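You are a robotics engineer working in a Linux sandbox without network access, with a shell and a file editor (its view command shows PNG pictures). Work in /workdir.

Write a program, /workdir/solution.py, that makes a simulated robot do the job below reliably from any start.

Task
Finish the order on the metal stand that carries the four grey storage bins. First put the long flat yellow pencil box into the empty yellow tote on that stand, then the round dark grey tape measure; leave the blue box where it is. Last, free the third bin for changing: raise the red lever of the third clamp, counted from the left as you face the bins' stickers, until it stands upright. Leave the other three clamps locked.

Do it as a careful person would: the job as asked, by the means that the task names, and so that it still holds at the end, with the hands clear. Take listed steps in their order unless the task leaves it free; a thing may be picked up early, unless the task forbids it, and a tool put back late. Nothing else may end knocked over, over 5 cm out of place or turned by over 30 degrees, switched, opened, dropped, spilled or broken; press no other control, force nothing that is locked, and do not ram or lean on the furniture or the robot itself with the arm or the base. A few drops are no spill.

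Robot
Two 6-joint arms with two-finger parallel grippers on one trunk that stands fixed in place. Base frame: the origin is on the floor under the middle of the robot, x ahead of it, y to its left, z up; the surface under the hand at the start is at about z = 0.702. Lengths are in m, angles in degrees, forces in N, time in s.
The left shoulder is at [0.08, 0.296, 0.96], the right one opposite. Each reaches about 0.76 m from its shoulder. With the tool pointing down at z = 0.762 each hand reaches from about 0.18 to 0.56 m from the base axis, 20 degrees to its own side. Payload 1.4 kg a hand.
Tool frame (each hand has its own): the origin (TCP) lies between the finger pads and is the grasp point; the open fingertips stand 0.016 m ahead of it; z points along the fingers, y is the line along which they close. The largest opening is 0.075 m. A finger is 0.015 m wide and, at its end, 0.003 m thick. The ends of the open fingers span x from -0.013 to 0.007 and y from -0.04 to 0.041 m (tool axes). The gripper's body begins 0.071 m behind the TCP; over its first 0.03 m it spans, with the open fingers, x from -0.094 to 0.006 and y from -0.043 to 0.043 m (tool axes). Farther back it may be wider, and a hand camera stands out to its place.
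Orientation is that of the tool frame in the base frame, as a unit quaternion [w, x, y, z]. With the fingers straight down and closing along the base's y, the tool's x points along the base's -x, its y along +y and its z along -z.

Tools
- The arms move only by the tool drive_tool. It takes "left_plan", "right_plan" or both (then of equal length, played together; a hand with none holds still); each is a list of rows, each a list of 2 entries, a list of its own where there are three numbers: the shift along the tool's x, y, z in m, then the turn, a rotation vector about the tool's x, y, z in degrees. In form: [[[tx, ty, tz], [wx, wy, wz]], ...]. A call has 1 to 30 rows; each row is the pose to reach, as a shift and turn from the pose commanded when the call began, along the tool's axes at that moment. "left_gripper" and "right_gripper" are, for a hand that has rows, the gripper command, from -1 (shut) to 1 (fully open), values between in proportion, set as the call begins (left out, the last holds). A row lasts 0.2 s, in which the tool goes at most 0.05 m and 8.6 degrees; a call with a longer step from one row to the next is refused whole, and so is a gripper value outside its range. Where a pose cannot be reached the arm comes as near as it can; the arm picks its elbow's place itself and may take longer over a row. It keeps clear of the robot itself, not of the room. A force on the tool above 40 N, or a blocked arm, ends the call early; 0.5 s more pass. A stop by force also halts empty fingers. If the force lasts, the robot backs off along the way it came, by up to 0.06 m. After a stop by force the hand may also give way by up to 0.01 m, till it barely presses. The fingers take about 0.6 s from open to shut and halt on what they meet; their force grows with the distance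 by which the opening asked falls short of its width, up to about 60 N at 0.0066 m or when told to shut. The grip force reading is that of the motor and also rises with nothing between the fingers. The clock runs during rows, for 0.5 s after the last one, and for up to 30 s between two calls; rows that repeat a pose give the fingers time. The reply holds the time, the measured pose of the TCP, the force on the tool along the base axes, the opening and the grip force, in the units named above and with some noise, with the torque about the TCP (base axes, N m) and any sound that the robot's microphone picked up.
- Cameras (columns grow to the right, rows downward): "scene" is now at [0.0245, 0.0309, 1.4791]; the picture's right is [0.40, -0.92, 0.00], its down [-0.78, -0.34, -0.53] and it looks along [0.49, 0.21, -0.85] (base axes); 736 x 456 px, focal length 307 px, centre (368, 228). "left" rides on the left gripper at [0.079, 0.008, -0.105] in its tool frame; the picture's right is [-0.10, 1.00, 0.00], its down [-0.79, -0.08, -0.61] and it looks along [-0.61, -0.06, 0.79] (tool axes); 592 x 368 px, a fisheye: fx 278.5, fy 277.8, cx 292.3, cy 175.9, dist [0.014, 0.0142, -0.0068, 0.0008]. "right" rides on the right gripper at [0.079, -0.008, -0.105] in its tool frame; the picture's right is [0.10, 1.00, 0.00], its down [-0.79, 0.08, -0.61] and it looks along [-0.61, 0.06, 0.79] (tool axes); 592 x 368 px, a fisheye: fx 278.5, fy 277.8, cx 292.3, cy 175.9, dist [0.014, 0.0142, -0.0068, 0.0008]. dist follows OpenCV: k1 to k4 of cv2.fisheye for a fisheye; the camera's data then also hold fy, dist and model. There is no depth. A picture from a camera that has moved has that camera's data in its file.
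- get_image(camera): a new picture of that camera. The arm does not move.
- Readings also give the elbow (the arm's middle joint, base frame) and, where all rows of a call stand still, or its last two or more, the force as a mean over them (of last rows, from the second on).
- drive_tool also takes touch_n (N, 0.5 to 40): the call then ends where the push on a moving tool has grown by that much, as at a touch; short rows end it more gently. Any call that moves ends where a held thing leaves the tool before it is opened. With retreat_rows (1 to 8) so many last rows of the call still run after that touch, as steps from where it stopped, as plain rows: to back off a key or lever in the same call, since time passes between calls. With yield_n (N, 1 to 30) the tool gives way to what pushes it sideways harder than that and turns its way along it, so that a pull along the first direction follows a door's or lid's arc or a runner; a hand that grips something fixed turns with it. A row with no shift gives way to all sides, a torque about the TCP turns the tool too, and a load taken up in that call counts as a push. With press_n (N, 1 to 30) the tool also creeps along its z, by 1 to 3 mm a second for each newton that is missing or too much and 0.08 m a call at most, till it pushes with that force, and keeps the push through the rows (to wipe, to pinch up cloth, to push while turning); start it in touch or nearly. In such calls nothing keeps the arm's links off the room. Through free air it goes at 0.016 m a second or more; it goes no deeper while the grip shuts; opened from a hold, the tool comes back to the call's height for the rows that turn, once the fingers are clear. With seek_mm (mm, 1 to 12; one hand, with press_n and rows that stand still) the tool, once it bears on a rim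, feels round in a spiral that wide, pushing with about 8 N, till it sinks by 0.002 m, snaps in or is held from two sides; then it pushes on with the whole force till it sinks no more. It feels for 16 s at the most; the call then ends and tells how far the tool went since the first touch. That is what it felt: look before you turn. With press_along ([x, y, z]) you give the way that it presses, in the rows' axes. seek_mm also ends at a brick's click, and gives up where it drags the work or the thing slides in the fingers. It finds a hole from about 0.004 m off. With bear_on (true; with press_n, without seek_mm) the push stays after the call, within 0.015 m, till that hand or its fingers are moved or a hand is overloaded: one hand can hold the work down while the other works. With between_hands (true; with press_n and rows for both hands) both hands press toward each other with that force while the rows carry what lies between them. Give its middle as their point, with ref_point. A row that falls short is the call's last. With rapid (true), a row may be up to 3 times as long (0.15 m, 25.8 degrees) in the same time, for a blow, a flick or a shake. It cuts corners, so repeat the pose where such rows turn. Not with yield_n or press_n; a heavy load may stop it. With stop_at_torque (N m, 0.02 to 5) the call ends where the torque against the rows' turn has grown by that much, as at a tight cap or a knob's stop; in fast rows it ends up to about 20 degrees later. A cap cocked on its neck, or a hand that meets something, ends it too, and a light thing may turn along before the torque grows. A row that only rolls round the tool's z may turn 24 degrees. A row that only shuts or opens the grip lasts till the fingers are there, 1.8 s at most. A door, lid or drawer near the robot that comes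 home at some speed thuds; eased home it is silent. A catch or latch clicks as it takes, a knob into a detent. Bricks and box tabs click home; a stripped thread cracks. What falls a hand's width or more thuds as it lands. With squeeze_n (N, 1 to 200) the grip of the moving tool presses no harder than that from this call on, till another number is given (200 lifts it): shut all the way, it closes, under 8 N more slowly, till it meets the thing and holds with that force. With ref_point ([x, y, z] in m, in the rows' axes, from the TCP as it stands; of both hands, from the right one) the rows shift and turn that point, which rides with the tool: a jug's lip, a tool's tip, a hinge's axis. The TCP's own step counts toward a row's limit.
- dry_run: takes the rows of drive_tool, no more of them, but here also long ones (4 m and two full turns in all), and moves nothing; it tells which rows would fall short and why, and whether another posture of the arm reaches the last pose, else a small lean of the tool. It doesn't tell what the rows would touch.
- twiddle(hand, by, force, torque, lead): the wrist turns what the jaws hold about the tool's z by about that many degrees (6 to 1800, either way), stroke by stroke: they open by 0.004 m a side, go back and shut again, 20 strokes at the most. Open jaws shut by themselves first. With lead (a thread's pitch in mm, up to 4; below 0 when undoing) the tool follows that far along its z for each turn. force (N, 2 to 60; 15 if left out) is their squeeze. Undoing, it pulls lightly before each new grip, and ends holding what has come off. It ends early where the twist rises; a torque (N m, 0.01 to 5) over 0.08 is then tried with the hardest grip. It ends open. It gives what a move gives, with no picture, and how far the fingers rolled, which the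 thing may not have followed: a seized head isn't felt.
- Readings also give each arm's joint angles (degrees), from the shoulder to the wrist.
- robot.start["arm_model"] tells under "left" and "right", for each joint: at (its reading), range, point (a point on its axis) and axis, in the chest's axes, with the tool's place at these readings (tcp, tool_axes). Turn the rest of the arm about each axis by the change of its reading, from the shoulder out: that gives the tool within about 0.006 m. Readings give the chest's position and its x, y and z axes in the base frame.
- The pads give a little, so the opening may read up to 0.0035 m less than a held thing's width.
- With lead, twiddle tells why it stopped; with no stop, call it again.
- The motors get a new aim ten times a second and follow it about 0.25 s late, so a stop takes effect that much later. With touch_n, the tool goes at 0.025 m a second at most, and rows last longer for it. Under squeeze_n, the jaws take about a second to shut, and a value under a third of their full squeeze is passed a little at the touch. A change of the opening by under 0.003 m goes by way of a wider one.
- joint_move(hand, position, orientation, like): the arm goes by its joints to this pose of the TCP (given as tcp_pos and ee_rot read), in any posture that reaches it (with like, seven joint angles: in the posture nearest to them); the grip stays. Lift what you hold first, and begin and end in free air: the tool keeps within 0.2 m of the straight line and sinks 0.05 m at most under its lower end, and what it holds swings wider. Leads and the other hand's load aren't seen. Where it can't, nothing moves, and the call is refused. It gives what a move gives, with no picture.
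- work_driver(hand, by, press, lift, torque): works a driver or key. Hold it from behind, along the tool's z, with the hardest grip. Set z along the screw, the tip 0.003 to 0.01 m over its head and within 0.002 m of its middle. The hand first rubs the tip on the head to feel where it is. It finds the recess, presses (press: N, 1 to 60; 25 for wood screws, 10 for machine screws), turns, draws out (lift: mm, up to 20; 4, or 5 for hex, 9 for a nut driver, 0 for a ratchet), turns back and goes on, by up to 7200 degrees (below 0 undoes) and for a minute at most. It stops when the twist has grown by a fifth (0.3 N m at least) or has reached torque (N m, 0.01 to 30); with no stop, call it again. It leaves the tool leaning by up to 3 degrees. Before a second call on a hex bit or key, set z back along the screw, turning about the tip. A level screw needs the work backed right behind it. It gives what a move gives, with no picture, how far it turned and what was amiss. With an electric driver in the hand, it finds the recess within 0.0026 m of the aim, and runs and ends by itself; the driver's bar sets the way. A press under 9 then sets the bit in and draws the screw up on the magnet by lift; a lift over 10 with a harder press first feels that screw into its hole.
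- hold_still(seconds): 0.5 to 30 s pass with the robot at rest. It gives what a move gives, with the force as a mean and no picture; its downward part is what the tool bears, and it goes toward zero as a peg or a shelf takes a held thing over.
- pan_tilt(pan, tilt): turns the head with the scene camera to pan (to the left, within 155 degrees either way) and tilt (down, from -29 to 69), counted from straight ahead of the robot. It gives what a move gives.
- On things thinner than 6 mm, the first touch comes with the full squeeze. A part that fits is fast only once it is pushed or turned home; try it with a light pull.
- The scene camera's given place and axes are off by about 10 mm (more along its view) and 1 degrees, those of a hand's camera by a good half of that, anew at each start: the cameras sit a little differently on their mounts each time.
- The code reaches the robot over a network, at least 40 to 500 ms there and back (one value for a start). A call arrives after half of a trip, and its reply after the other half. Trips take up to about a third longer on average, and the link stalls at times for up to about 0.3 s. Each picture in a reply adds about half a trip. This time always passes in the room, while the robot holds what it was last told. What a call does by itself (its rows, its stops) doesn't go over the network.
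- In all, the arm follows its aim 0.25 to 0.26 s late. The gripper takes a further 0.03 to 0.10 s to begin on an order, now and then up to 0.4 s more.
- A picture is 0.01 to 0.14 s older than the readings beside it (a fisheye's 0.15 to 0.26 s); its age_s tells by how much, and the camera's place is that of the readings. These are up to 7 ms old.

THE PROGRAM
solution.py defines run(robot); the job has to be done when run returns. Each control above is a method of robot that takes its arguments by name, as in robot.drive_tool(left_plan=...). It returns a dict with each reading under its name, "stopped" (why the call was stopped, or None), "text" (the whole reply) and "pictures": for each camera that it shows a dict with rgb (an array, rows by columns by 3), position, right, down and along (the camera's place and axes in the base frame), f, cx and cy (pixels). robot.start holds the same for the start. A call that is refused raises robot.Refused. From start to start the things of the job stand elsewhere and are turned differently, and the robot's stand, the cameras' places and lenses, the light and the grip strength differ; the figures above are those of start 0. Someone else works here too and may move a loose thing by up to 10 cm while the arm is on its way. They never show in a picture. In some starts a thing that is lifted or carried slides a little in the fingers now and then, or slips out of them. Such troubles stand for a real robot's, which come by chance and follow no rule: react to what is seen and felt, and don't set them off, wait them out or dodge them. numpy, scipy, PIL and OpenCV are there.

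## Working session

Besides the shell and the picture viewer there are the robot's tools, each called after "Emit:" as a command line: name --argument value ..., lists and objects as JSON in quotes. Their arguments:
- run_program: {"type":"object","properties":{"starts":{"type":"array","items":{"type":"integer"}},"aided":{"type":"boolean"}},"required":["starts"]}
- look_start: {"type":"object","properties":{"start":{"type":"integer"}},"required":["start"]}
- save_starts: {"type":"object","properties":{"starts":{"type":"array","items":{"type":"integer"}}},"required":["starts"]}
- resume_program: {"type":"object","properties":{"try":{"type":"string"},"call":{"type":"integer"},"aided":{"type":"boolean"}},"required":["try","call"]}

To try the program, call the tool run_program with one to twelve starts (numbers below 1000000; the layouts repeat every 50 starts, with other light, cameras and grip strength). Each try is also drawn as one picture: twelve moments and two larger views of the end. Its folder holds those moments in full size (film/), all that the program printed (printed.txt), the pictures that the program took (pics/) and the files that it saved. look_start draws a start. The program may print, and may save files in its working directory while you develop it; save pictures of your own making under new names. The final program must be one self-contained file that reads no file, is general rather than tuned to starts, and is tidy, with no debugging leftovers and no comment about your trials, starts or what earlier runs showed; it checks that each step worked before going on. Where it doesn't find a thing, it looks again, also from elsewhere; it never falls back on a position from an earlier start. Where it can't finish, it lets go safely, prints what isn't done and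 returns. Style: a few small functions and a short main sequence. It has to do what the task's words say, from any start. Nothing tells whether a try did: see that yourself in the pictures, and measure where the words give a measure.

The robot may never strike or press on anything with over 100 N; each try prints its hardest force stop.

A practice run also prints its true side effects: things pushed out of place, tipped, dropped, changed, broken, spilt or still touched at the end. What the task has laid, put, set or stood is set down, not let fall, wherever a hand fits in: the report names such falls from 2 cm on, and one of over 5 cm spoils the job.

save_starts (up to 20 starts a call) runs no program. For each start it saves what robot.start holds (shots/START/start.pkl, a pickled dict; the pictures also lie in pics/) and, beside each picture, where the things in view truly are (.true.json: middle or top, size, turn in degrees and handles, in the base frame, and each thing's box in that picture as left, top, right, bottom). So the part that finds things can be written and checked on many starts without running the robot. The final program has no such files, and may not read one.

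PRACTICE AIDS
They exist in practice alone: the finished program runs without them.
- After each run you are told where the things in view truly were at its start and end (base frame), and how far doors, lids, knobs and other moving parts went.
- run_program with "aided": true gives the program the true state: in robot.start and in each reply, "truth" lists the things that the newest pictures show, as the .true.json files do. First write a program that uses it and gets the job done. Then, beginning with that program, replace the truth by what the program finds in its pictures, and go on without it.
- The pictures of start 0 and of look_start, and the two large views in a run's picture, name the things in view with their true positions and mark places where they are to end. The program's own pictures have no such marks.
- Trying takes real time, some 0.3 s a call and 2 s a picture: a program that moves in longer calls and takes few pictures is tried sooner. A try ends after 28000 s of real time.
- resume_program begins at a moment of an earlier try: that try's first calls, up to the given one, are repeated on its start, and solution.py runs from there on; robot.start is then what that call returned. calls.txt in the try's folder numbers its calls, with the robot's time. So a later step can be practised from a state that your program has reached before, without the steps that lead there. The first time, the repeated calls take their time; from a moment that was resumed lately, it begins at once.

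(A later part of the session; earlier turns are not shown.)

Emit:
run_program --starts '[20,26,27,28,29,52,57,60,62,69]' --aided true

```text
start 20: the program ran to its end; ended at 261 s after 162 calls; force stops 0; side effects: none; picture: runs/017_start20/film.png
truly, at the start (base frame, m): pencil box middle [0.582, -0.12, 0.714], turned 86.0 degrees; spare tote middle [0.584, 0.323, 0.822], turned 80.0 degrees; tape measure middle [0.38, 0.057, 0.735], turned -139.0 degrees; third clamp lever middle [0.64, -0.022, 0.743], turned to -0.0 degrees (shut 0.0, open 100.0); stationery box middle [0.47, -0.246, 0.724], turned -90.0 degrees; fourth clamp lever middle [0.64, -0.506, 0.743], turned to -0.0 degrees (shut 0.0, open 100.0); third clamp plunger middle [0.747, -0.022, 0.73], slid to 0.0004 (shut -0.001, open 0.024); fourth clamp plunger middle [0.747, -0.506, 0.73], slid to 0.0004 (shut -0.001, open 0.024)
truly, at the end (base frame, m): pencil box middle [0.601, 0.302, 0.718], turned -172.0 degrees; spare tote middle [0.584, 0.323, 0.822], turned 81.0 degrees; tape measure middle [0.488, 0.386, 0.739], turned 127.0 degrees; third clamp lever middle [0.723, -0.022, 0.788], turned to 99.1 degrees (shut 0.0, open 100.0)
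truly, parts that move: third clamp lever turns from 0 (shut) to 100 (open) degrees: -0 at the start, -0 to 99.1 on the way, 99.1 at the end; fourth clamp lever turns from 0 (shut) to 100 (open) degrees: -0 at the start, -0 to -0 on the way, -0 at the end; third clamp plunger slides from -1 (shut) to 24 (open) mm: 0.4 at the start, 0.4 to 21.7 on the way, 21.7 at the end; fourth clamp plunger slides from -1 (shut) to 24 (open) mm: 0.4 at the start, 0.4 to 0.4 on the way, 0.4 at the end; third clamp tip slides from 0 (shut) to 5 (open) mm: 2 at the start, 0 to 2 on the way, -0 at the end; fourth clamp tip slides from 0 (shut) to 5 (open) mm: 2 at the start, 2 to 2 on the way, 2 at the end
The job is done.

start 26: the program ran to its end; ended at 488 s after 260 calls; force stops 1, the hardest at 40 N; side effects: none; picture: runs/017_start26/film.png
truly, at the start (base frame, m): pencil box middle [0.608, -0.222, 0.714], turned 156.0 degrees; spare tote middle [0.594, 0.139, 0.822], turned 35.0 degrees; tape measure middle [0.466, -0.153, 0.735], turned -64.0 degrees; third clamp lever middle [0.69, -0.122, 0.743], turned to -0.0 degrees (shut 0.0, open 100.0); stationery box middle [0.52, -0.38, 0.724], turned -90.0 degrees; second clamp lever middle [0.69, 0.354, 0.743], turned to -0.0 degrees (shut 0.0, open 100.0); fourth clamp lever middle [0.69, -0.606, 0.743], turned to -0.0 degrees (shut 0.0, open 100.0)
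truly, at the end (base frame, m): pencil box middle [0.599, 0.121, 0.718], turned -43.0 degrees; spare tote middle [0.594, 0.139, 0.822], turned 35.0 degrees; tape measure middle [0.58, 0.243, 0.739], turned 76.0 degrees; third clamp lever middle [0.773, -0.122, 0.788], turned to 99.1 degrees (shut 0.0, open 100.0)
truly, parts that move: third clamp lever turns from 0 (shut) to 100 (open) degrees: -0 at the start, -0 to 99.1 on the way, 99.1 at the end; second clamp lever turns from 0 (shut) to 100 (open) degrees: -0 at the start, -0 to -0 on the way, -0 at the end; fourth clamp lever turns from 0 (shut) to 100 (open) degrees: -0 at the start, -0 to -0 on the way, -0 at the end; third clamp plunger slides from -1 (shut) to 24 (open) mm: 0.4 at the start, 0.3 to 21.7 on the way, 21.7 at the end; third clamp tip slides from 0 (shut) to 5 (open) mm: 2 at the start, -0 to 2.1 on the way, -0 at the end; fourth clamp plunger slides from -1 (shut) to 24 (open) mm: 0.4 at the start, 0.4 to 0.4 on the way, 0.4 at the end; fourth clamp tip slides from 0 (shut) to 5 (open) mm: 2 at the start, 2 to 2 on the way, 2 at the end; second clamp plunger slides from -1 (shut) to 24 (open) mm: 0.4 at the start, 0.4 to 0.4 on the way, 0.4 at the end
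Setback: stopped in row 1 (right hand): the force on the tool passed its limit at 40 N (the readings are from after the stop); the commanded pose is now the measured one
Setback: the pencil box slipped out of the fingers
The job is done.

start 27: the program ran to its end; ended at 358 s after 225 calls; force stops 0; side effects: none; picture: runs/017_start27/film.png
truly, at the start (base frame, m): pencil box middle [0.564, -0.139, 0.714], turned -98.0 degrees; spare tote middle [0.514, 0.206, 0.822], turned -180.0 degrees; tape measure middle [0.454, -0.074, 0.735], turned 19.0 degrees; third clamp lever middle [0.69, -0.072, 0.743], turned to -0.0 degrees (shut 0.0, open 100.0); stationery box middle [0.52, -0.332, 0.724], turned -90.0 degrees; fourth clamp lever middle [0.69, -0.556, 0.743], turned to -0.0 degrees (shut 0.0, open 100.0)
truly, at the end (base frame, m): pencil box middle [0.511, 0.188, 0.718], turned 105.0 degrees; spare tote middle [0.514, 0.206, 0.822], turned -180.0 degrees; tape measure middle [0.558, 0.31, 0.739], turned 61.0 degrees; third clamp lever middle [0.773, -0.072, 0.787], turned to 99.2 degrees (shut 0.0, open 100.0)
truly, parts that move: third clamp lever turns from 0 (shut) to 100 (open) degrees: -0 at the start, -0 to 99.2 on the way, 99.2 at the end; fourth clamp lever turns from 0 (shut) to 100 (open) degrees: -0 at the start, -0 to -0 on the way, -0 at the end; third clamp plunger slides from -1 (shut) to 24 (open) mm: 0.4 at the start, 0.3 to 21.8 on the way, 21.8 at the end; third clamp tip slides from 0 (shut) to 5 (open) mm: 2 at the start, -0 to 2.1 on the way, -0 at the end; second clamp plunger slides from -1 (shut) to 24 (open) mm: 0.4 at the start, 0.4 to 0.4 on the way, 0.4 at the end
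The job is done.

start 28: the program ran to its end; ended at 400 s after 213 calls; force stops 0; side effects: none; picture: runs/017_start28/film.png
truly, at the start (base frame, m): pencil box middle [0.498, -0.281, 0.714], turned 24.0 degrees; spare tote middle [0.47, 0.05, 0.822], turned -98.0 degrees; tape measure middle [0.504, -0.166, 0.735], turned -133.0 degrees; third clamp lever middle [0.59, -0.122, 0.743], turned to -0.0 degrees (shut 0.0, open 100.0); stationery box middle [0.383, -0.42, 0.724], turned -90.0 degrees; second clamp lever middle [0.59, 0.354, 0.743], turned to -0.0 degrees (shut 0.0, open 100.0); second clamp plunger middle [0.697, 0.354, 0.73], slid to 0.0004 (shut -0.001, open 0.024); second clamp tip middle [0.741, 0.354, 0.73], slid to 0.002 (shut 0.0, open 0.005); third clamp plunger middle [0.697, -0.122, 0.73], slid to 0.0004 (shut -0.001, open 0.024); fourth clamp lever middle [0.59, -0.606, 0.743], turned to -0.0 degrees (shut 0.0, open 100.0); third clamp tip middle [0.741, -0.122, 0.73], slid to 0.002 (shut 0.0, open 0.005)
truly, at the end (base frame, m): pencil box middle [0.491, 0.057, 0.718], turned -25.0 degrees; spare tote middle [0.47, 0.05, 0.822], turned -98.0 degrees; tape measure middle [0.398, 0.023, 0.739], turned 32.0 degrees; third clamp lever middle [0.673, -0.122, 0.787], turned to 99.3 degrees (shut 0.0, open 100.0); stationery box middle [0.383, -0.42, 0.724], turned -90.0 degrees
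truly, parts that move: third clamp lever turns from 0 (shut) to 100 (open) degrees: -0 at the start, -0 to 99.3 on the way, 99.3 at the end; second clamp lever turns from 0 (shut) to 100 (open) degrees: -0 at the start, -0 to -0 on the way, -0 at the end; second clamp plunger slides from -1 (shut) to 24 (open) mm: 0.4 at the start, 0.4 to 0.4 on the way, 0.4 at the end; second clamp tip slides from 0 (shut) to 5 (open) mm: 2 at the start, 2 to 2 on the way, 2 at the end; third clamp plunger slides from -1 (shut) to 24 (open) mm: 0.4 at the start, 0.3 to 21.8 on the way, 21.8 at the end; fourth clamp lever turns from 0 (shut) to 100 (open) degrees: -0 at the start, -0 to -0 on the way, -0 at the end; third clamp tip slides from 0 (shut) to 5 (open) mm: 2 at the start, -0 to 2.1 on the way, -0 at the end; fourth clamp plunger slides from -1 (shut) to 24 (open) mm: 0.4 at the start, 0.4 to 0.4 on the way, 0.4 at the end
Setback: the tape measure slipped out of the fingers
Setback: the tape measure slipped out of the fingers
The job is done.

start 29: the program ran to its end; ended at 387 s after 249 calls; force stops 0; side effects: none; picture: runs/017_start29/film.png
truly, at the start (base frame, m): pencil box middle [0.323, -0.323, 0.714], turned 96.0 degrees; spare tote middle [0.487, 0.222, 0.822], turned 35.0 degrees; tape measure middle [0.497, -0.23, 0.735], turned 74.0 degrees; third clamp lever middle [0.59, -0.072, 0.743], turned to -0.0 degrees (shut 0.0, open 100.0); stationery box middle [0.42, -0.422, 0.724], turned -90.0 degrees; fourth clamp lever middle [0.59, -0.556, 0.743], turned to -0.0 degrees (shut 0.0, open 100.0); third clamp plunger middle [0.697, -0.072, 0.73], slid to 0.0004 (shut -0.001, open 0.024); fourth clamp plunger middle [0.697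, -0.556, 0.73], slid to 0.0004 (shut -0.001, open 0.024); third clamp tip middle [0.741, -0.072, 0.73], slid to 0.002 (shut 0.0, open 0.005)
truly, at the end (base frame, m): pencil box middle [0.487, 0.191, 0.718], turned 139.0 degrees; spare tote middle [0.487, 0.222, 0.822], turned 35.0 degrees; tape measure middle [0.47, 0.293, 0.739], turned 107.0 degrees; third clamp lever middle [0.673, -0.072, 0.787], turned to 99.3 degrees (shut 0.0, open 100.0); stationery box middle [0.42, -0.422, 0.724], turned -90.0 degrees
truly, parts that move: third clamp lever turns from 0 (shut) to 100 (open) degrees: -0 at the start, -0 to 99.3 on the way, 99.3 at the end; fourth clamp lever turns from 0 (shut) to 100 (open) degrees: -0 at the start, -0 to -0 on the way, -0 at the end; third clamp plunger slides from -1 (shut) to 24 (open) mm: 0.4 at the start, 0.4 to 21.8 on the way, 21.8 at the end; fourth clamp plunger slides from -1 (shut) to 24 (open) mm: 0.4 at the start, 0.4 to 0.4 on the way, 0.4 at the end; third clamp tip slides from 0 (shut) to 5 (open) mm: 2 at the start, -0 to 2.1 on the way, -0 at the end; second clamp plunger slides from -1 (shut) to 24 (open) mm: 0.4 at the start, 0.4 to 0.4 on the way, 0.4 at the end; second clamp tip slides from 0 (shut) to 5 (open) mm: 2 at the start, 2 to 2 on the way, 2 at the end; fourth clamp tip slides from 0 (shut) to 5 (open) mm: 2 at the start, 2 to 2 on the way, 2 at the end
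Setback: the pencil box slipped out of the fingers
Setback: the tape measure slipped out of the fingers
The job is done.

start 52: the program ran to its end; ended at 361 s after 231 calls; force stops 0; side effects: none; picture: runs/017_start52/film.png
truly, at the start (base frame, m): pencil box middle [0.615, -0.345, 0.714], turned 162.0 degrees; spare tote middle [0.536, 0.115, 0.822], turned 37.0 degrees; tape measure middle [0.495, -0.181, 0.735], turned 75.0 degrees; third clamp lever middle [0.69, -0.122, 0.743], turned to -0.0 degrees (shut 0.0, open 100.0); stationery box middle [0.52, -0.494, 0.724], turned -90.0 degrees; second clamp lever middle [0.69, 0.354, 0.743], turned to -0.0 degrees (shut 0.0, open 100.0); fourth clamp lever middle [0.69, -0.606, 0.743], turned to -0.0 degrees (shut 0.0, open 100.0); second clamp plunger middle [0.797, 0.354, 0.73], slid to 0.0004 (shut -0.001, open 0.024)
truly, at the end (base frame, m): pencil box middle [0.535, 0.09, 0.718], turned -40.0 degrees; spare tote middle [0.536, 0.115, 0.822], turned 37.0 degrees; tape measure middle [0.526, 0.202, 0.739], turned 79.0 degrees; third clamp lever middle [0.773, -0.122, 0.788], turned to 99.1 degrees (shut 0.0, open 100.0)
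truly, parts that move: third clamp lever turns from 0 (shut) to 100 (open) degrees: -0 at the start, -0 to 99.1 on the way, 99.1 at the end; second clamp lever turns from 0 (shut) to 100 (open) degrees: -0 at the start, -0 to -0 on the way, -0 at the end; fourth clamp lever turns from 0 (shut) to 100 (open) degrees: -0 at the start, -0 to -0 on the way, -0 at the end; second clamp plunger slides from -1 (shut) to 24 (open) mm: 0.4 at the start, 0.4 to 0.4 on the way, 0.4 at the end; third clamp plunger slides from -1 (shut) to 24 (open) mm: 0.4 at the start, 0.3 to 21.7 on the way, 21.7 at the end; third clamp tip slides from 0 (shut) to 5 (open) mm: 2 at the start, -0 to 2.1 on the way, -0 at the end; fourth clamp plunger slides from -1 (shut) to 24 (open) mm: 0.4 at the start, 0.4 to 0.4 on the way, 0.4 at the end; fourth clamp tip slides from 0 (shut) to 5 (open) mm: 2 at the start, 2 to 2 on the way, 2 at the end
The job is done.

start 57: the program ran to its end; ended at 279 s after 160 calls; force stops 0; side effects: none; picture: runs/017_start57/film.png
truly, at the start (base frame, m): pencil box middle [0.487, -0.16, 0.714], turned 55.0 degrees; spare tote middle [0.454, 0.273, 0.822], turned -2.0 degrees; tape measure middle [0.447, -0.024, 0.735], turned 153.0 degrees; third clamp lever middle [0.59, -0.022, 0.743], turned to -0.0 degrees (shut 0.0, open 100.0); stationery box middle [0.502, -0.32, 0.724], turned -90.0 degrees; fourth clamp lever middle [0.59, -0.506, 0.743], turned to -0.0 degrees (shut 0.0, open 100.0); third clamp plunger middle [0.697, -0.022, 0.73], slid to 0.0004 (shut -0.001, open 0.024)
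truly, at the end (base frame, m): pencil box middle [0.472, 0.242, 0.718], turned -109.0 degrees; spare tote middle [0.454, 0.273, 0.822], turned -2.0 degrees; tape measure middle [0.422, 0.349, 0.739], turned -93.0 degrees; third clamp lever middle [0.673, -0.022, 0.787], turned to 99.3 degrees (shut 0.0, open 100.0)
truly, parts that move: third clamp lever turns from 0 (shut) to 100 (open) degrees: -0 at the start, -0 to 99.3 on the way, 99.3 at the end; fourth clamp lever turns from 0 (shut) to 100 (open) degrees: -0 at the start, -0 to -0 on the way, -0 at the end; third clamp plunger slides from -1 (shut) to 24 (open) mm: 0.4 at the start, 0.4 to 21.8 on the way, 21.8 at the end; third clamp tip slides from 0 (shut) to 5 (open) mm: 2 at the start, -0 to 2 on the way, -0 at the end; fourth clamp plunger slides from -1 (shut) to 24 (open) mm: 0.4 at the start, 0.4 to 0.4 on the way, 0.4 at the end; fourth clamp tip slides from 0 (shut) to 5 (open) mm: 2 at the start, 2 to 2 on the way, 2 at the end; second clamp plunger slides from -1 (shut) to 24 (open) mm: 0.4 at the start, 0.4 to 0.4 on the way, 0.4 at the end; second clamp tip slides from 0 (shut) to 5 (open) mm: 2 at the start, 2 to 2 on the way, 2 at the end
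The job is done.

start 60: the program ran to its end; ended at 267 s after 163 calls; force stops 0; side effects: none; picture: runs/017_start60/film.png
truly, at the start (base frame, m): pencil box middle [0.494, -0.314, 0.714], turned 23.0 degrees; spare tote middle [0.562, 0.13, 0.822], turned -13.0 degrees; tape measure middle [0.447, -0.157, 0.735], turned -14.0 degrees; third clamp lever middle [0.64, -0.072, 0.743], turned to -0.0 degrees (shut 0.0, open 100.0); stationery box middle [0.47, -0.464, 0.724], turned -90.0 degrees; second clamp lever middle [0.64, 0.404, 0.743], turned to -0.0 degrees (shut 0.0, open 100.0); fourth clamp lever middle [0.64, -0.556, 0.743], turned to -0.0 degrees (shut 0.0, open 100.0)
truly, at the end (base frame, m): pencil box middle [0.536, 0.097, 0.718], turned -100.0 degrees; spare tote middle [0.565, 0.131, 0.822], turned -12.0 degrees; tape measure middle [0.551, 0.244, 0.739], turned 77.0 degrees; third clamp lever middle [0.723, -0.072, 0.787], turned to 99.4 degrees (shut 0.0, open 100.0); stationery box middle [0.47, -0.464, 0.724], turned -90.0 degrees
truly, parts that move: third clamp lever turns from 0 (shut) to 100 (open) degrees: -0 at the start, -0 to 99.4 on the way, 99.4 at the end; second clamp lever turns from 0 (shut) to 100 (open) degrees: -0 at the start, -0 to -0 on the way, -0 at the end; fourth clamp lever turns from 0 (shut) to 100 (open) degrees: -0 at the start, -0 to -0 on the way, -0 at the end; second clamp plunger slides from -1 (shut) to 24 (open) mm: 0.4 at the start, 0.4 to 0.4 on the way, 0.4 at the end; fourth clamp plunger slides from -1 (shut) to 24 (open) mm: 0.4 at the start, 0.4 to 0.4 on the way, 0.4 at the end; fourth clamp tip slides from 0 (shut) to 5 (open) mm: 2 at the start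, 2 to 2 on the way, 2 at the end; third clamp tip slides from 0 (shut) to 5 (open) mm: 2 at the start, -0 to 2 on the way, -0 at the end; third clamp plunger slides from -1 (shut) to 24 (open) mm: 0.4 at the start, 0.3 to 21.9 on the way, 21.9 at the end
The job is done.

start 62: the program ran to its end; ended at 375 s after 229 calls; force stops 0; side effects: none; picture: runs/017_start62/film.png
truly, at the start (base frame, m): pencil box middle [0.549, -0.241, 0.714], turned -156.0 degrees; spare tote middle [0.533, 0.21, 0.822], turned 163.0 degrees; tape measure middle [0.469, -0.112, 0.735], turned 72.0 degrees; third clamp lever middle [0.69, -0.072, 0.743], turned to -0.0 degrees (shut 0.0, open 100.0); stationery box middle [0.47, -0.37, 0.724], turned -90.0 degrees; fourth clamp lever middle [0.69, -0.556, 0.743], turned to -0.0 degrees (shut 0.0, open 100.0)
truly, at the end (base frame, m): pencil box middle [0.547, 0.223, 0.718], turned 57.0 degrees; spare tote middle [0.533, 0.21, 0.822], turned 163.0 degrees; tape measure middle [0.51, 0.291, 0.739], turned 86.0 degrees; third clamp lever middle [0.773, -0.072, 0.787], turned to 99.3 degrees (shut 0.0, open 100.0)
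truly, parts that move: third clamp lever turns from 0 (shut) to 100 (open) degrees: -0 at the start, -0 to 99.3 on the way, 99.3 at the end; fourth clamp lever turns from 0 (shut) to 100 (open) degrees: -0 at the start, -0 to -0 on the way, -0 at the end; third clamp plunger slides from -1 (shut) to 24 (open) mm: 0.4 at the start, 0.4 to 21.8 on the way, 21.8 at the end; third clamp tip slides from 0 (shut) to 5 (open) mm: 2 at the start, -0 to 2.1 on the way, -0 at the end; fourth clamp plunger slides from -1 (shut) to 24 (open) mm: 0.4 at the start, 0.4 to 0.4 on the way, 0.4 at the end; fourth clamp tip slides from 0 (shut) to 5 (open) mm: 2 at the start, 2 to 2 on the way, 2 at the end; second clamp plunger slides from -1 (shut) to 24 (open) mm: 0.4 at the start, 0.4 to 0.4 on the way, 0.4 at the end; second clamp tip slides from 0 (shut) to 5 (open) mm: 2 at the start, 2 to 2 on the way, 2 at the end
The job is done.

start 69: the program ran to its end; ended at 330 s after 191 calls; force stops 0; side effects: none; picture: runs/017_start69/film.png
truly, at the start (base frame, m): pencil box middle [0.461, -0.089, 0.714], turned -122.0 degrees; spare tote middle [0.589, 0.165, 0.822], turned 93.0 degrees; tape measure middle [0.625, -0.027, 0.735], turned 138.0 degrees; third clamp lever middle [0.69, -0.072, 0.743], turned to -0.0 degrees (shut 0.0, open 100.0); stationery box middle [0.52, -0.279, 0.724], turned -90.0 degrees; second clamp lever middle [0.69, 0.404, 0.743], turned to -0.0 degrees (shut 0.0, open 100.0); second clamp plunger middle [0.797, 0.404, 0.73], slid to 0.0004 (shut -0.001, open 0.024); second clamp tip middle [0.841, 0.404, 0.73], slid to 0.002 (shut 0.0, open 0.005); fourth clamp lever middle [0.69, -0.556, 0.743], turned to -0.0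 degrees (shut 0.0, open 100.0)
truly, at the end (base frame, m): pencil box middle [0.594, 0.178, 0.718], turned 168.0 degrees; spare tote middle [0.589, 0.165, 0.822], turned 93.0 degrees; tape measure middle [0.48, 0.105, 0.739], turned 60.0 degrees; third clamp lever middle [0.773, -0.072, 0.787], turned to 99.2 degrees (shut 0.0, open 100.0)
truly, parts that move: third clamp lever turns from 0 (shut) to 100 (open) degrees: -0 at the start, -0 to 99.2 on the way, 99.2 at the end; second clamp lever turns from 0 (shut) to 100 (open) degrees: -0 at the start, -0 to -0 on the way, -0 at the end; second clamp plunger slides from -1 (shut) to 24 (open) mm: 0.4 at the start, 0.4 to 0.4 on the way, 0.4 at the end; second clamp tip slides from 0 (shut) to 5 (open) mm: 2 at the start, 2 to 2 on the way, 2 at the end; fourth clamp lever turns from 0 (shut) to 100 (open) degrees: -0 at the start, -0 to -0 on the way, -0 at the end; third clamp plunger slides from -1 (shut) to 24 (open) mm: 0.4 at the start, 0.4 to 21.7 on the way, 21.7 at the end; third clamp tip slides from 0 (shut) to 5 (open) mm: 2 at the start, -0 to 2 on the way, -0 at the end; fourth clamp plunger slides from -1 (shut) to 24 (open) mm: 0.4 at the start, 0.4 to 0.4 on the way, 0.4 at the end
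Setback: the fingers did not get round the pencil box
The job is done.
```

```bash
cd /workdir && wc -l src/*.py && cat src/a_head.py src/b_plan.py
```

```text
  250 src/a_head.py
  298 src/b_plan.py
  279 src/c_vision.py
  142 src/d_arm.py
  233 src/e_job.py
 1202 total
"""Packs the pencil box and the tape measure into the tote, then opens the third clamp.

The head camera finds everything roughly and the hand cameras guide the last centimetres.
Where no one arm reaches both an item and the tote's floor, one hand sets the item down
at a spot on the stand that both reach, and the other takes it on from there.
"""
from dataclasses import dataclass, field, replace
from itertools import product

import cv2
import numpy as np
from scipy.ndimage import map_coordinates
from scipy.optimize import least_squares, minimize
from scipy.spatial.transform import Rotation

X, Y, Z = np.eye(3)
BOX, TAPE, BLUE, TOTE, HANDLE = "pencil box", "tape measure", "blue box", "tote", "red handle"

# The stand and the things on it (m).
TOP = 0.702
HALF_SIZE = {BOX: (0.09, 0.03, 0.0125), TAPE: (0.035, 0.016, 0.0335),
             BLUE: (0.05, 0.035, 0.0225), TOTE: (0.121, 0.176, 0.12), HANDLE: (0.032, 0.011, 0.006)}
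TOTE_TAPER, TOTE_CORNER, TOTE_FLOOR = 0.022, 0.03, 0.005
PIVOT_HEIGHT, CLAMP_PITCH = 0.028, 0.48
OUTER_HANDLES = np.array([(-0.0765, 0.95, 0.018), (-0.0765, -0.484, 0.018)])  # from the third pivot
PIVOT_TO_EDGE, PIVOT_TO_BINS, BIN_HEIGHT = 0.38, 0.095, 0.31
LEVER_REST, UPRIGHT, HANDLE_RADIUS = np.radians(12.6), np.radians(75), 0.08
LEVER_STROKE = [(0, 0.135, 0.03), (0, 0.085, 0.022), (10, 0.085, 0.009), (20, 0.088, 0.009),
                (30, 0.09, 0.009), (40, 0.088, 0.009), (50, 0.085, 0.009), (62, 0.08, 0.009),
                (75, 0.08, 0.009), (88, 0.08, 0.009)]  # fingertips: degrees up, m along and under it

# The arms (m, rad). Joints: swing, shoulder, elbow, wrist pitch, wrist yaw, roll.
SIDE = {"left": 1, "right": -1}
SHOULDER, UPPER, FORE, WRIST, HAND, CRANK = 0.02, 0.264, 0.2522, 0.074, 0.1664, 0.044
BEND = np.radians(13.76)
LOW, HIGH = np.radians([[-100, -30, 28, -83, -80, -113], [100, 112, 165, 83, 80, 113]])
OVERRUN = 0.06  # how far a correction may go past these limits
STIFFNESS = np.array([80, 80, 80, 10, 10, 10])  # N m per rad
NUDGE = 1e-5
NUDGES = np.vstack([np.zeros(6), NUDGE * np.eye(6)])  # for slopes by the joint angles
OPEN, FINGERTIP = 0.075, 0.016
FINGER = np.array([(-41.2, 0, -35), (-26.3, 0, -12), (-15.7, 0, 4), (-4.6, 0, 16), (7, 0, 16), (7, 2.4, 16),
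                   (7, 7.3, -10.9), (7, 23.4, -49.3), (7, 23.4, -66)]) / 1000  # outline for the hand camera
HAND_CAMERA = np.array([0.079, 0, -0.105])
CRUISE = TOP + 0.33  # a height of the tool that clears the tote
SQUEEZE = 40  # N
SLIDE = 0.04  # how far a load may slide toward the fingertips unnoticed
ROOM = 0.045  # clearance beyond which a pose counts as quite free
EXTRA_CARRY = 3.0  # cost of one more pick and set-down, as against that of tight clearances
ON_STAND = (0.05, 0.05, 1e-4, 1e-4, 1e-4, 0.5)  # how far off a guessed pose may be (m, rad)
BY_HAND = (0.02, 0.02, 0.012, 0.05, 0.05, 0.1)


class Setback(Exception):
    """A step did not work out; the job may go on after a fresh look."""


@dataclass
class Thing:
    """A loose thing: its middle, its axes (x the long one, z up) and half its size along them."""
    name: str
    p: np.ndarray
    R: np.ndarray
    half: np.ndarray
    share: float = 0.0  # how much of its outline showed in the picture

    @property
    def yaw(self):
        return np.arctan2(self.R[1, 0], self.R[0, 0])

    @property
    def tipped(self):
        return self.half[2] != HALF_SIZE[self.name][2]


@dataclass
class Scene:
    """What is known of the stand: the third lever's pivot, the tote and the small things."""
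    pivot: np.ndarray = None
    tote: Thing = None
    items: dict = field(default_factory=dict)
    mishaps: list = field(default_factory=list)  # postures at which a pick or a set-down failed

    def without(self, name):
        return replace(self, items={n: t for n, t in self.items.items() if n != name})

    def in_tote(self, place):
        return outside_tote(place[:3], self.tote) < 0


# ---------------------------------------------------------------- geometry

def turn(axes, *angles):
    """Rotation matrices from turns about the named moving axes."""
    angles = np.stack(np.broadcast_arrays(*angles), -1)
    return Rotation.from_euler(axes, angles.reshape(-1, len(axes))).as_matrix().reshape(
        angles.shape[:-1] + (3, 3))


def grid(*ranges):
    return np.array(list(product(*ranges)), float)


def apply(R, v):
    return np.einsum("...ij,...j->...i", R, v)


def dot(a, b):
    return (a * b).sum(-1)


def norm(v):
    return np.sqrt(dot(v, v))


BALL = np.vstack([np.eye(3), -np.eye(3), grid(*[(-0.58, 0.58)] * 3)])


def resting(name, x, y, yaw):
    half = np.array(HALF_SIZE[name])
    return Thing(name, np.array([x, y, TOP + half[2]]), turn("Z", yaw), half)


def lever_point(pivot, angle, radius, under=0.0):
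    """A point so far along the lever and so far under it, the lever raised by this angle."""
    local = -np.multiply.outer(radius, X) - np.multiply.outer(under, Z)
    return pivot + apply(turn("Y", angle + LEVER_REST), local)


def handle_at(pivot, angle=0.0):
    return Thing(HANDLE, lever_point(pivot, angle, HANDLE_RADIUS), turn("Y", angle + LEVER_REST),
                 np.array(HALF_SIZE[HANDLE]))


def arm_base(hand):
    return np.array([0.06, 0.3 * SIDE[hand], 0.96])


def forward(hand, q):
    """Tool position, tool axes and the centres of balls that cover the forearm and wrist."""
    swing, shoulder, elbow, pitch, yaw, roll = np.moveaxis(q, -1, 0)[..., None]
    out = np.cos(swing) * X + np.sin(swing) * Y

    def way(angle):
        return out * np.sin(angle) + Z * np.cos(angle)

    link, under = way(shoulder + elbow + pitch), way(shoulder + elbow + pitch + np.pi / 2)
    knuckle = (arm_base(hand) + SHOULDER * out + UPPER * way(shoulder)
               + FORE * way(shoulder + elbow - BEND))
    wrist = knuckle + WRIST * link
    z = link * np.cos(yaw) + np.cross(Z, out) * np.sin(yaw)
    x = under * np.cos(roll) + np.cross(z, under) * np.sin(roll)
    balls = [knuckle - back * way(shoulder + elbow) for back in (0.2, 0.15, 0.1, 0.05, 0)]
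    balls += [wrist, wrist - 0.06 * under, knuckle - 0.04 * under + 0.02 * link]
    return wrist + HAND * z + CRANK * x, np.stack([x, np.cross(z, x), z], -1), np.stack(balls, -2)


ARM_RADII = [0.032, 0.03, 0.03, 0.03, 0.042, 0.035, 0.04, 0.035]


def inverse(hand, p, R):
    """Joint angles for tool poses; a pose out of reach gives angles beyond the limits."""
    x, z = R[..., 0], R[..., 2]
    wrist = p - HAND * z - CRANK * x - arm_base(hand)
    swing = np.arctan2(wrist[..., 1], wrist[..., 0])
    out = np.cos(swing)[..., None] * X + np.sin(swing)[..., None] * Y
    slope = np.arctan2(dot(z, out), z[..., 2]) % (2 * np.pi)
    u = dot(wrist, out) - SHOULDER - WRIST * np.sin(slope)
    v = wrist[..., 2] - WRIST * np.cos(slope)
    fold = np.arccos(np.clip((u * u + v * v - UPPER ** 2 - FORE ** 2) / (2 * UPPER * FORE), -1, 1))
    shoulder = np.arctan2(u, v) - np.arctan2(FORE * np.sin(fold), UPPER + FORE * np.cos(fold))
    under = out * np.cos(slope)[..., None] - Z * np.sin(slope)[..., None]
    yaw = np.arcsin(np.clip(dot(z, np.cross(Z, out)), -1, 1))
    roll = np.arctan2(dot(x, np.cross(z, under)), dot(x, under))
    return np.stack([swing, shoulder, fold + BEND, slope - shoulder - fold - BEND, yaw, roll], -1)


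def reachable(q, spare=0.0):
    return ((q >= LOW + spare) & (q <= HIGH - spare)).all(-1)


def limited(q):
    return np.clip(q, LOW - OVERRUN, HIGH + OVERRUN)


def shifted(hand, q, by):
    """Joint angles that put the tool so far from where these angles put it."""
    p, R, _ = forward(hand, q)
    return limited(inverse(hand, p + by, R))


def hand_balls(gap):
    """Balls (x, y, z, radius) in the tool frame that cover the gripper at this opening."""
    balls = [(0.088, 0, -0.117, 0.022), (0.05, 0, -0.12, 0.016), (0.01, 0, -0.12, 0.022),
             (-0.044, 0, -0.11, 0.033), (-0.078, 0, -0.08, 0.016)]
    for side in (-1, 1):
        y = side * gap / 2
        balls += [(-0.003, y, 0.01, 0.006), (-0.012, y, -0.018, 0.014), (-0.03, y, -0.045, 0.02)]
        balls += [(x, side * max(gap / 2 + 0.014, 0.032), -0.066, 0.012) for x in (-0.082, -0.003)]
    return np.array(balls)


def thing_balls(thing):
    """Balls that fill a thing, in the frame that its pose is given in."""
    radius = thing.half.min()
    along = np.linspace(-1, 1, int(thing.half[0] / 0.016) + 1)
    inner = np.unique(grid(along, (-1, 1), (-1, 1)) * (thing.half - radius), axis=0)
    return np.c_[thing.p + inner @ thing.R.T, np.full(len(inner), radius)]


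def box_distance(local, half):
    beyond = np.abs(local) - half
    return norm(np.maximum(beyond, 0)) + np.minimum(beyond.max(-1), 0)


def outside_tote(points, tote):
    """Level distance from the tote's wall, below zero within it."""
    inset = np.clip(1 - (points[..., 2:] - TOP) / (2 * tote.half[2]), 0, 1) * TOTE_TAPER
    local = ((points - tote.p) @ tote.R)[..., :2]
    return box_distance(local, tote.half[:2] - inset - TOTE_CORNER) - TOTE_CORNER


def clearance(points, radii, scene):
    """Free room round the balls of one body, which has to be on one side of the tote's wall.

    Room to low things, which are passed slowly, counts double.
    """
    x, y, z = np.moveaxis(points - (scene.pivot[0], scene.pivot[1], TOP), -1, 0)
    wall, over = outside_tote(points, scene.tote), z - 2 * scene.tote.half[2]
    side = np.sign(np.take_along_axis(wall, z.argmin(-1)[..., None], -1))
    tote = np.where(over > 0, np.hypot(wall, over), np.maximum(side * wall, over))
    bins = np.maximum(PIVOT_TO_BINS - x, z - BIN_HEIGHT)
    beside = (y + CLAMP_PITCH / 2) % CLAMP_PITCH - CLAMP_PITCH / 2
    low = [box_distance(np.stack([x, beside, z], -1), (0.11, 0.015, 0.06))]
    low += [box_distance((points - t.p) @ t.R, t.half) for t in scene.items.values()]
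    return np.minimum(np.minimum(tote, bins) - radii, 2 * (np.min(low, 0) - radii))


def body(hand, q, balls):
    """Centres and radii of the arm's balls and of the given ones, which ride with the tool."""
    p, R, arm = forward(hand, q)
    riding = p[..., None, :] + balls[:, :3] @ np.swapaxes(R, -1, -2)
    return np.concatenate([arm, riding], -2), np.r_[ARM_RADII, balls[:, 3]]


def crowding(room):
    """The cost of having only so much clearance."""
    return np.where(room > 0.003, (np.maximum(ROOM - room, 0) / 0.02) ** 3, np.inf)


# ---------------------------------------------------------------- planning

def densify(path, step=0.04):
    """The same joint path in steps of at most so many radians."""
    legs = [np.linspace(a, b, int(np.abs(b - a).max() / step) + 2)[1:]
            for a, b in zip(path[:-1], path[1:])]
    return np.vstack([path[0], *legs])


def resample(path, along, at):
    return np.stack([np.interp(at, along, joint) for joint in path.T], -1)


def reach(hand, p, R):
    """Joint angles for a tool pose, the tool leaning outward as far as the arm needs."""
    swing = inverse(hand, p, R)[0]
    options = inverse(hand, p, turn("ZYZ", swing, -np.radians(np.arange(0, 70, 0.5)), -swing) @ R)
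    excess = np.maximum(np.maximum(options - HIGH, LOW - options), 0)[:, :5].sum(1)
    return limited(options[excess.argmin()])


def climb(hand, q, height):
    """Joint path straight up to a height."""
    p, R, _ = forward(hand, q)
    return [q] + [reach(hand, np.r_[p[:2], z], R) for z in np.arange(height, p[2] + 0.003, -0.02)[::-1]]


def resting_posture(hand, loaded=False):
    """A posture out of the head's sight; a load is kept over the stand."""
    return np.radians([20 * SIDE[hand], 18, 70, 70, 0, 0] if loaded else [70 * SIDE[hand], 5, 85, 65, 0, 0])


def lookout(hand, place):
    """A posture high over the stand from which the hand's camera looks down on this place."""
    way = place - arm_base(hand)
    q = np.radians(grid((-20, -10, 0, 10, 20), range(-20, 56, 5), range(32, 120, 5), (60, 70, 80),
                        (-25, 0, 25), (-100, -50, 0, 50, 100)))
    q[:, 0] += np.arctan2(way[1], way[0])
    p, R, _ = forward(hand, q)
    sight = place - p - apply(R, HAND_CAMERA)
    off_centre = (dot(sight, R[..., 0]) / norm(sight) + 0.4) ** 2 + (dot(sight, R[..., 1]) / norm(sight)) ** 4
    return q[(off_centre + 30 * (p[:, 2] - CRUISE) ** 2 + 10 * norm(sight[:, :2]) ** 2).argmin()]


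def travel_room(hand, q, balls, scene):
    points, radii = body(hand, q, balls)
    return np.minimum(clearance(points, radii, scene), 1.5 * (points[..., 2] - radii - TOP))


def relax(hand, path, balls, scene):
    """Shortens a joint path while pushing it away from the obstacles."""
    along = np.r_[0, np.cumsum(norm(np.diff(forward(hand, path)[0], axis=0)) + 0.002)]
    path = resample(path, along, np.linspace(0, along[-1], int(along[-1] / 0.025) + 4))
    weight, unit = np.array([12, 12, 8, 4, 4, 1.2]), 0.05

    def cost(flat):
        q = flat.reshape(-1, 6) * unit
        lack = np.maximum(ROOM + 0.01 - travel_room(hand, q + NUDGES[:, None], balls, scene), 0)
        near = ((lack / 0.03) ** 3).sum(-1)
        steps = np.diff(np.vstack([path[0], q, path[-1]]), axis=0)
        slope = (near[1:] - near[0]).T / NUDGE - 2 * weight * np.diff(steps, axis=0)
        return near[0].sum() + (weight * steps ** 2).sum(), slope.ravel() * unit

    best = minimize(cost, path[1:-1].ravel() / unit, jac=True, method="L-BFGS-B",
                    bounds=list(zip(LOW / unit, HIGH / unit)) * (len(path) - 2), options={"maxiter": 60})
    return densify(np.vstack([path[0], best.x.reshape(-1, 6) * unit, path[-1]]))


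def route(hand, start, goal, balls, scene):
    """A clear joint path: low and direct if there is room, else over the tote's rim."""

    def spare(path):
        room = travel_room(hand, path, balls, scene).min(-1)
        return room.min() - min(room[0], room[-1], 0.03)

    paths = []
    for height in (0, TOP + 0.18, TOP + 0.38):
        paths.append(densify(climb(hand, start, height) + climb(hand, goal, height)[::-1]))
        paths.append(relax(hand, paths[-1], balls, scene))
        if spare(paths[-1]) > -0.004:
            return paths[-1]
    best = max(paths, key=spare)
    if spare(best) < -0.02:
        raise Setback("no clear way for the arm")
    return best


def grips_for(thing):
    """Ways to hold a thing from above: tool positions and axes in its frame, and their costs."""
    shifts = (-0.04, -0.02, 0, 0.02, 0.04) if thing.half[0] > 0.06 else (0,)
    shift, lean = grid(shifts, np.radians(range(-35, 36, 7))).T
    cost = (shift / 0.025) ** 2 + (lean / 0.6) ** 2
    return shift[:, None] * X + 0.005 * Z, turn("Y", np.pi + lean), cost


def release_gap(thing):
    return min(2 * thing.half[1] + 0.016, OPEN)


def tips_below(R, gap):
    """How far the lower fingertip hangs under the grasp point."""
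    return np.abs(R[..., 2, :]) @ (0.007, gap / 2, FINGERTIP)


def holding_poses(thing, spots, grip_p, grip_R):
    """Tool poses (grips by spots) that hold the thing at spots (x, y, floor, yaw, bank, cost)."""
    axes = turn("ZX", spots[:, 3], spots[:, 4])
    p = spots[:, :3] + thing.half[2] * Z + apply(axes, grip_p[:, None])
    R = axes @ grip_R[:, None]
    too_low = np.maximum(spots[:, 2] + tips_below(R, release_gap(thing)) + 0.001 - p[..., 2], 0)
    return p + too_low[..., None] * axes[..., 2], R


def spot_costs(hand, thing, spots, grip_p, grip_R, gap, scene):
    """How hard it is to hold the thing with each grip at each spot; infinite if impossible."""
    p, R = holding_poses(thing, spots, grip_p, grip_R)
    q = inverse(hand, p, R)
    able = reachable(q, 0.07)
    points, radii = body(hand, q[able], hand_balls(gap))
    above = np.where(radii > 0.01, 3 * (points[..., 2] - radii - TOP), 1)
    cost = np.full(able.shape, np.inf)
    cost[able] = crowding(np.minimum(clearance(points, radii, scene), above).min(-1))
    return cost + spots[:, 5] + sum(1.5 * np.exp(-(norm(q - bad) / 0.15) ** 2) for bad in scene.mishaps)


def footprints(thing, spots):
    """The thing's balls as it rests at each spot."""
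    balls = thing_balls(replace(thing, p=thing.half[2] * Z, R=np.eye(3)))
    return spots[:, None, :3] + apply(turn("Z", spots[:, 3])[:, None], balls[:, :3]), balls[:, 3]


def free_spots(thing, spots, scene):
    """Those spots at which the thing has room, the cramped ones at a higher cost."""
    spots[:, 5] += crowding(clearance(*footprints(thing, spots), scene).min(-1) + 0.005)
    return spots[np.isfinite(spots[:, 5])]


def pick_spots(thing):
    """Where the thing lies, with the twists and banks that the closing jaws can take up."""
    twists, steepest = ((-0.35, 0, 0.35), 0.55) if thing.half[1] < 0.02 else ((0,), 0.32)
    flip, twist, bank = grid((0, np.pi), twists, np.linspace(-steepest, steepest, 15)).T
    cost = (twist / 0.2) ** 2 + (2.5 * bank / steepest) ** 2
    return np.c_[np.tile(thing.p - thing.half[2] * Z, (len(cost), 1)), thing.yaw + flip + twist, bank, cost]


def varied(thing, spots):
    """The spots also half a turn round, and with the thing banked a little."""
    flip, bank = grid((0, np.pi), (-0.12, 0, 0.12)).T
    change = np.c_[np.zeros((len(flip), 3)), flip, bank, (bank * thing.half[2] / 0.0025) ** 2]
    return (spots + change[:, None]).reshape(-1, 6)


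def least_by_spot(cost):
    """The least cost at each spot, out of the costs of all grips at the varied spots."""
    return np.min(np.split(cost.min(0), 6), 0)


def tote_spots(thing, scene):
    """Free spots on the tote's floor, and at a higher cost on the pencil box if that lies there."""
    x, y, yaw = grid(np.linspace(-0.06, 0.06, 9), np.linspace(-0.1, 0.1, 9),
                     np.radians(range(0, 180, 15))).T
    places = scene.tote.p[:2] + np.c_[x, y] @ scene.tote.R[:2, :2].T
    spots = [np.c_[places, 0 * x + TOP + TOTE_FLOOR, scene.tote.yaw + yaw, 0 * x, 0 * x]]
    box = scene.items.get(BOX)
    if box and scene.in_tote(box.p) and not box.tipped:
        spots += [np.r_[box.p + box.R @ (along, 0, box.half[2] + 0.002), box.yaw + twist, 0, 2 + abs(twist)]
                  for along, twist in grid(np.linspace(-0.05, 0.05, 5), np.radians(range(-90, 90, 15)))]
    return free_spots(thing, np.vstack(spots), scene)


def leave_room(thing, spots, later, scene):
    """Adds to each spot in the tote the cost of setting a later thing down beside it."""
    others = tote_spots(later, scene)
    grip_p, grip_R, grip_cost = grips_for(later)
    cost = [spot_costs(hand, later, varied(later, others), grip_p, grip_R, release_gap(later), scene)
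            + grip_cost[:, None] for hand in SIDE]
    cost = least_by_spot(np.vstack(cost))
    others, cost = others[cost < 10], cost[cost < 10]
    points, radii = footprints(replace(later, half=later.half + 0.012 * Y), others)
    for spot in spots:
        local = ((points - spot[:3]) @ turn("Z", spot[3]))[..., :2]
        room = (box_distance(local, thing.half[:2]) - radii).min(-1)
        spot[5] += (cost + crowding(2 * room)).min(initial=12)
    return spots


def stand_spots(thing, across, scene):
    """Free spots on the front of the stand's top, at these places across it."""
    edge = scene.pivot[0] - PIVOT_TO_EDGE
    spots = grid(edge + np.arange(0.05, 0.2, 0.02), across, [TOP], np.radians(range(0, 180, 20)), [0], [0])
    points, radii = footprints(thing, spots)
    spots[:, 5] = (norm(spots[:, :2] - thing.p[:2])
                   + 0.5 * crowding((points[..., 0] - radii - edge).min(-1) - 0.005))
    return free_spots(thing, spots[(outside_tote(points, scene.tote) > 0).all(-1)], scene)


def relay_spots(thing, taker, goals, scene):
    """Spots on the stand from which the taker's hand can bring the thing on to the goals."""
    spots = stand_spots(thing, np.arange(-0.26, 0.2, 0.025), scene)
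    grip_p, grip_R, cost = grips_for(thing)
    cost = cost + spot_costs(taker, thing, goals, grip_p, grip_R, release_gap(thing), scene).min(1)
    onward = cost[:, None] + spot_costs(taker, thing, varied(thing, spots), grip_p, grip_R, OPEN, scene)
    spots[:, 5] = least_by_spot(onward) + EXTRA_CARRY
    return varied(thing, spots[np.isfinite(spots[:, 5])])


@dataclass
class Move:
    """One carry: the hand, its grip, and the spots where it picks the thing up and sets it down."""
    thing: Thing
    hand: str
    grip_p: np.ndarray
    grip_R: np.ndarray
    origin: np.ndarray
    goal: np.ndarray
    cost: float

    def pose(self, spot):
        p, R = holding_poses(self.thing, spot[None], self.grip_p, self.grip_R)
        return p[0, 0], R[0, 0]


def easiest_carry(hand, thing, goals, scene):
    grip_p, grip_R, grip_cost = grips_for(thing)
    origins = pick_spots(thing)
    pick = spot_costs(hand, thing, origins, grip_p, grip_R, OPEN, scene)
    place = spot_costs(hand, thing, goals, grip_p, grip_R, release_gap(thing), scene)
    total = grip_cost + pick.min(1) + place.min(1, initial=np.inf)
    g = total.argmin()
    goal = goals[place[g].argmin()] if len(goals) else None
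    return Move(thing, hand, grip_p[[g]], grip_R[[g]], origins[pick[g].argmin()], goal, total[g])


def resting_spot(move, scene):
    """A spot on the stand at which to give up a carry."""
    spots = varied(move.thing, stand_spots(move.thing, np.arange(-0.4, 0.6, 0.025), scene))
    spots = np.vstack([np.r_[move.origin[:5], 10], spots])
    return spots[spot_costs(move.hand, move.thing, spots, move.grip_p, move.grip_R, OPEN, scene).argmin()]


def toward_tote(name, scene, later):
    """The easiest carry of a thing into the tote, or else to within the other hand's reach."""
    thing, rest = scene.items[name], scene.without(name)
    goals = tote_spots(thing, rest)
    if later:
        goals = leave_room(thing, goals, resting(later, 0, 0, 0), rest)
    goals = varied(thing, goals)
    moves = [easiest_carry(hand, thing, spots, rest)
             for hand, other in (("left", "right"), ("right", "left"))
             for spots in (goals, relay_spots(thing, other, goals, rest))]
    return min(moves, key=lambda move: move.cost)


def plan_move(name, scene, later):
    """The next carry for the named thing; where the later one is in its way, that goes aside."""
    move = toward_tote(name, scene, later)
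    if later in scene.items and move.cost > 3 * EXTRA_CARRY:
        freed = toward_tote(name, scene.without(later), later)
        if freed.cost + 1.5 * EXTRA_CARRY < move.cost:
            thing, rest = scene.items[later], scene.without(later)
            spots = stand_spots(thing, scene.pivot[1] - np.arange(0, 0.55, 0.025), rest)
            for busy in (freed.origin, freed.goal):
                spots = spots[norm(spots[:, :2] - busy[:2]) > 0.17]
            aside = easiest_carry("right", thing, varied(thing, spots), rest)
            if aside.cost + freed.cost + EXTRA_CARRY < move.cost:
                return aside
    if not np.isfinite(move.cost):
        raise Setback(f"neither hand can bring the {name} to the tote")
    return move


def plan_stroke(hand, scene):
    """Joint path that takes the shut fingertips under the third lever and up, and its cost."""
    angle, radius, under = np.transpose(LEVER_STROKE)
    tips = lever_point(scene.pivot - 0.006 * SIDE[hand] * Y, np.radians(angle), radius, under)
    heading, slope, roll = np.radians(grid(range(-5, 86, 5), range(10, 46, 5), range(-135, 136, 15))).T
    R = turn("ZYZ", -SIDE[hand] * heading, np.pi / 2 + slope, roll)
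    total, paths = np.zeros(1), None
    for tip in tips:
        q = inverse(hand, tip - FINGERTIP * R[..., 2], R)
        able = reachable(q, 0.07)
        q = q[able]
        points, radii = body(hand, q, hand_balls(0))
        far = norm(points - tip) > 0.06
        room = np.minimum(clearance(points, radii, scene), 2 * (points[..., 2] - radii - TOP))
        cost = crowding(np.where(far, room, 1).min(-1)) + (slope[able] / 0.5) ** 2
        q, cost = q[np.isfinite(cost)], cost[np.isfinite(cost)]
        if not len(q):
            return None, np.inf
        if paths is None:
            total, paths = cost, q[:, None]
            continue
        ways = total + 30 * norm(q[:, None] - paths[:, -1]) ** 2
        total = ways.min(1) + cost
        paths = np.concatenate([paths[ways.argmin(1)], q[:, None]], 1)
    return paths[total.argmin()], total.min()
```

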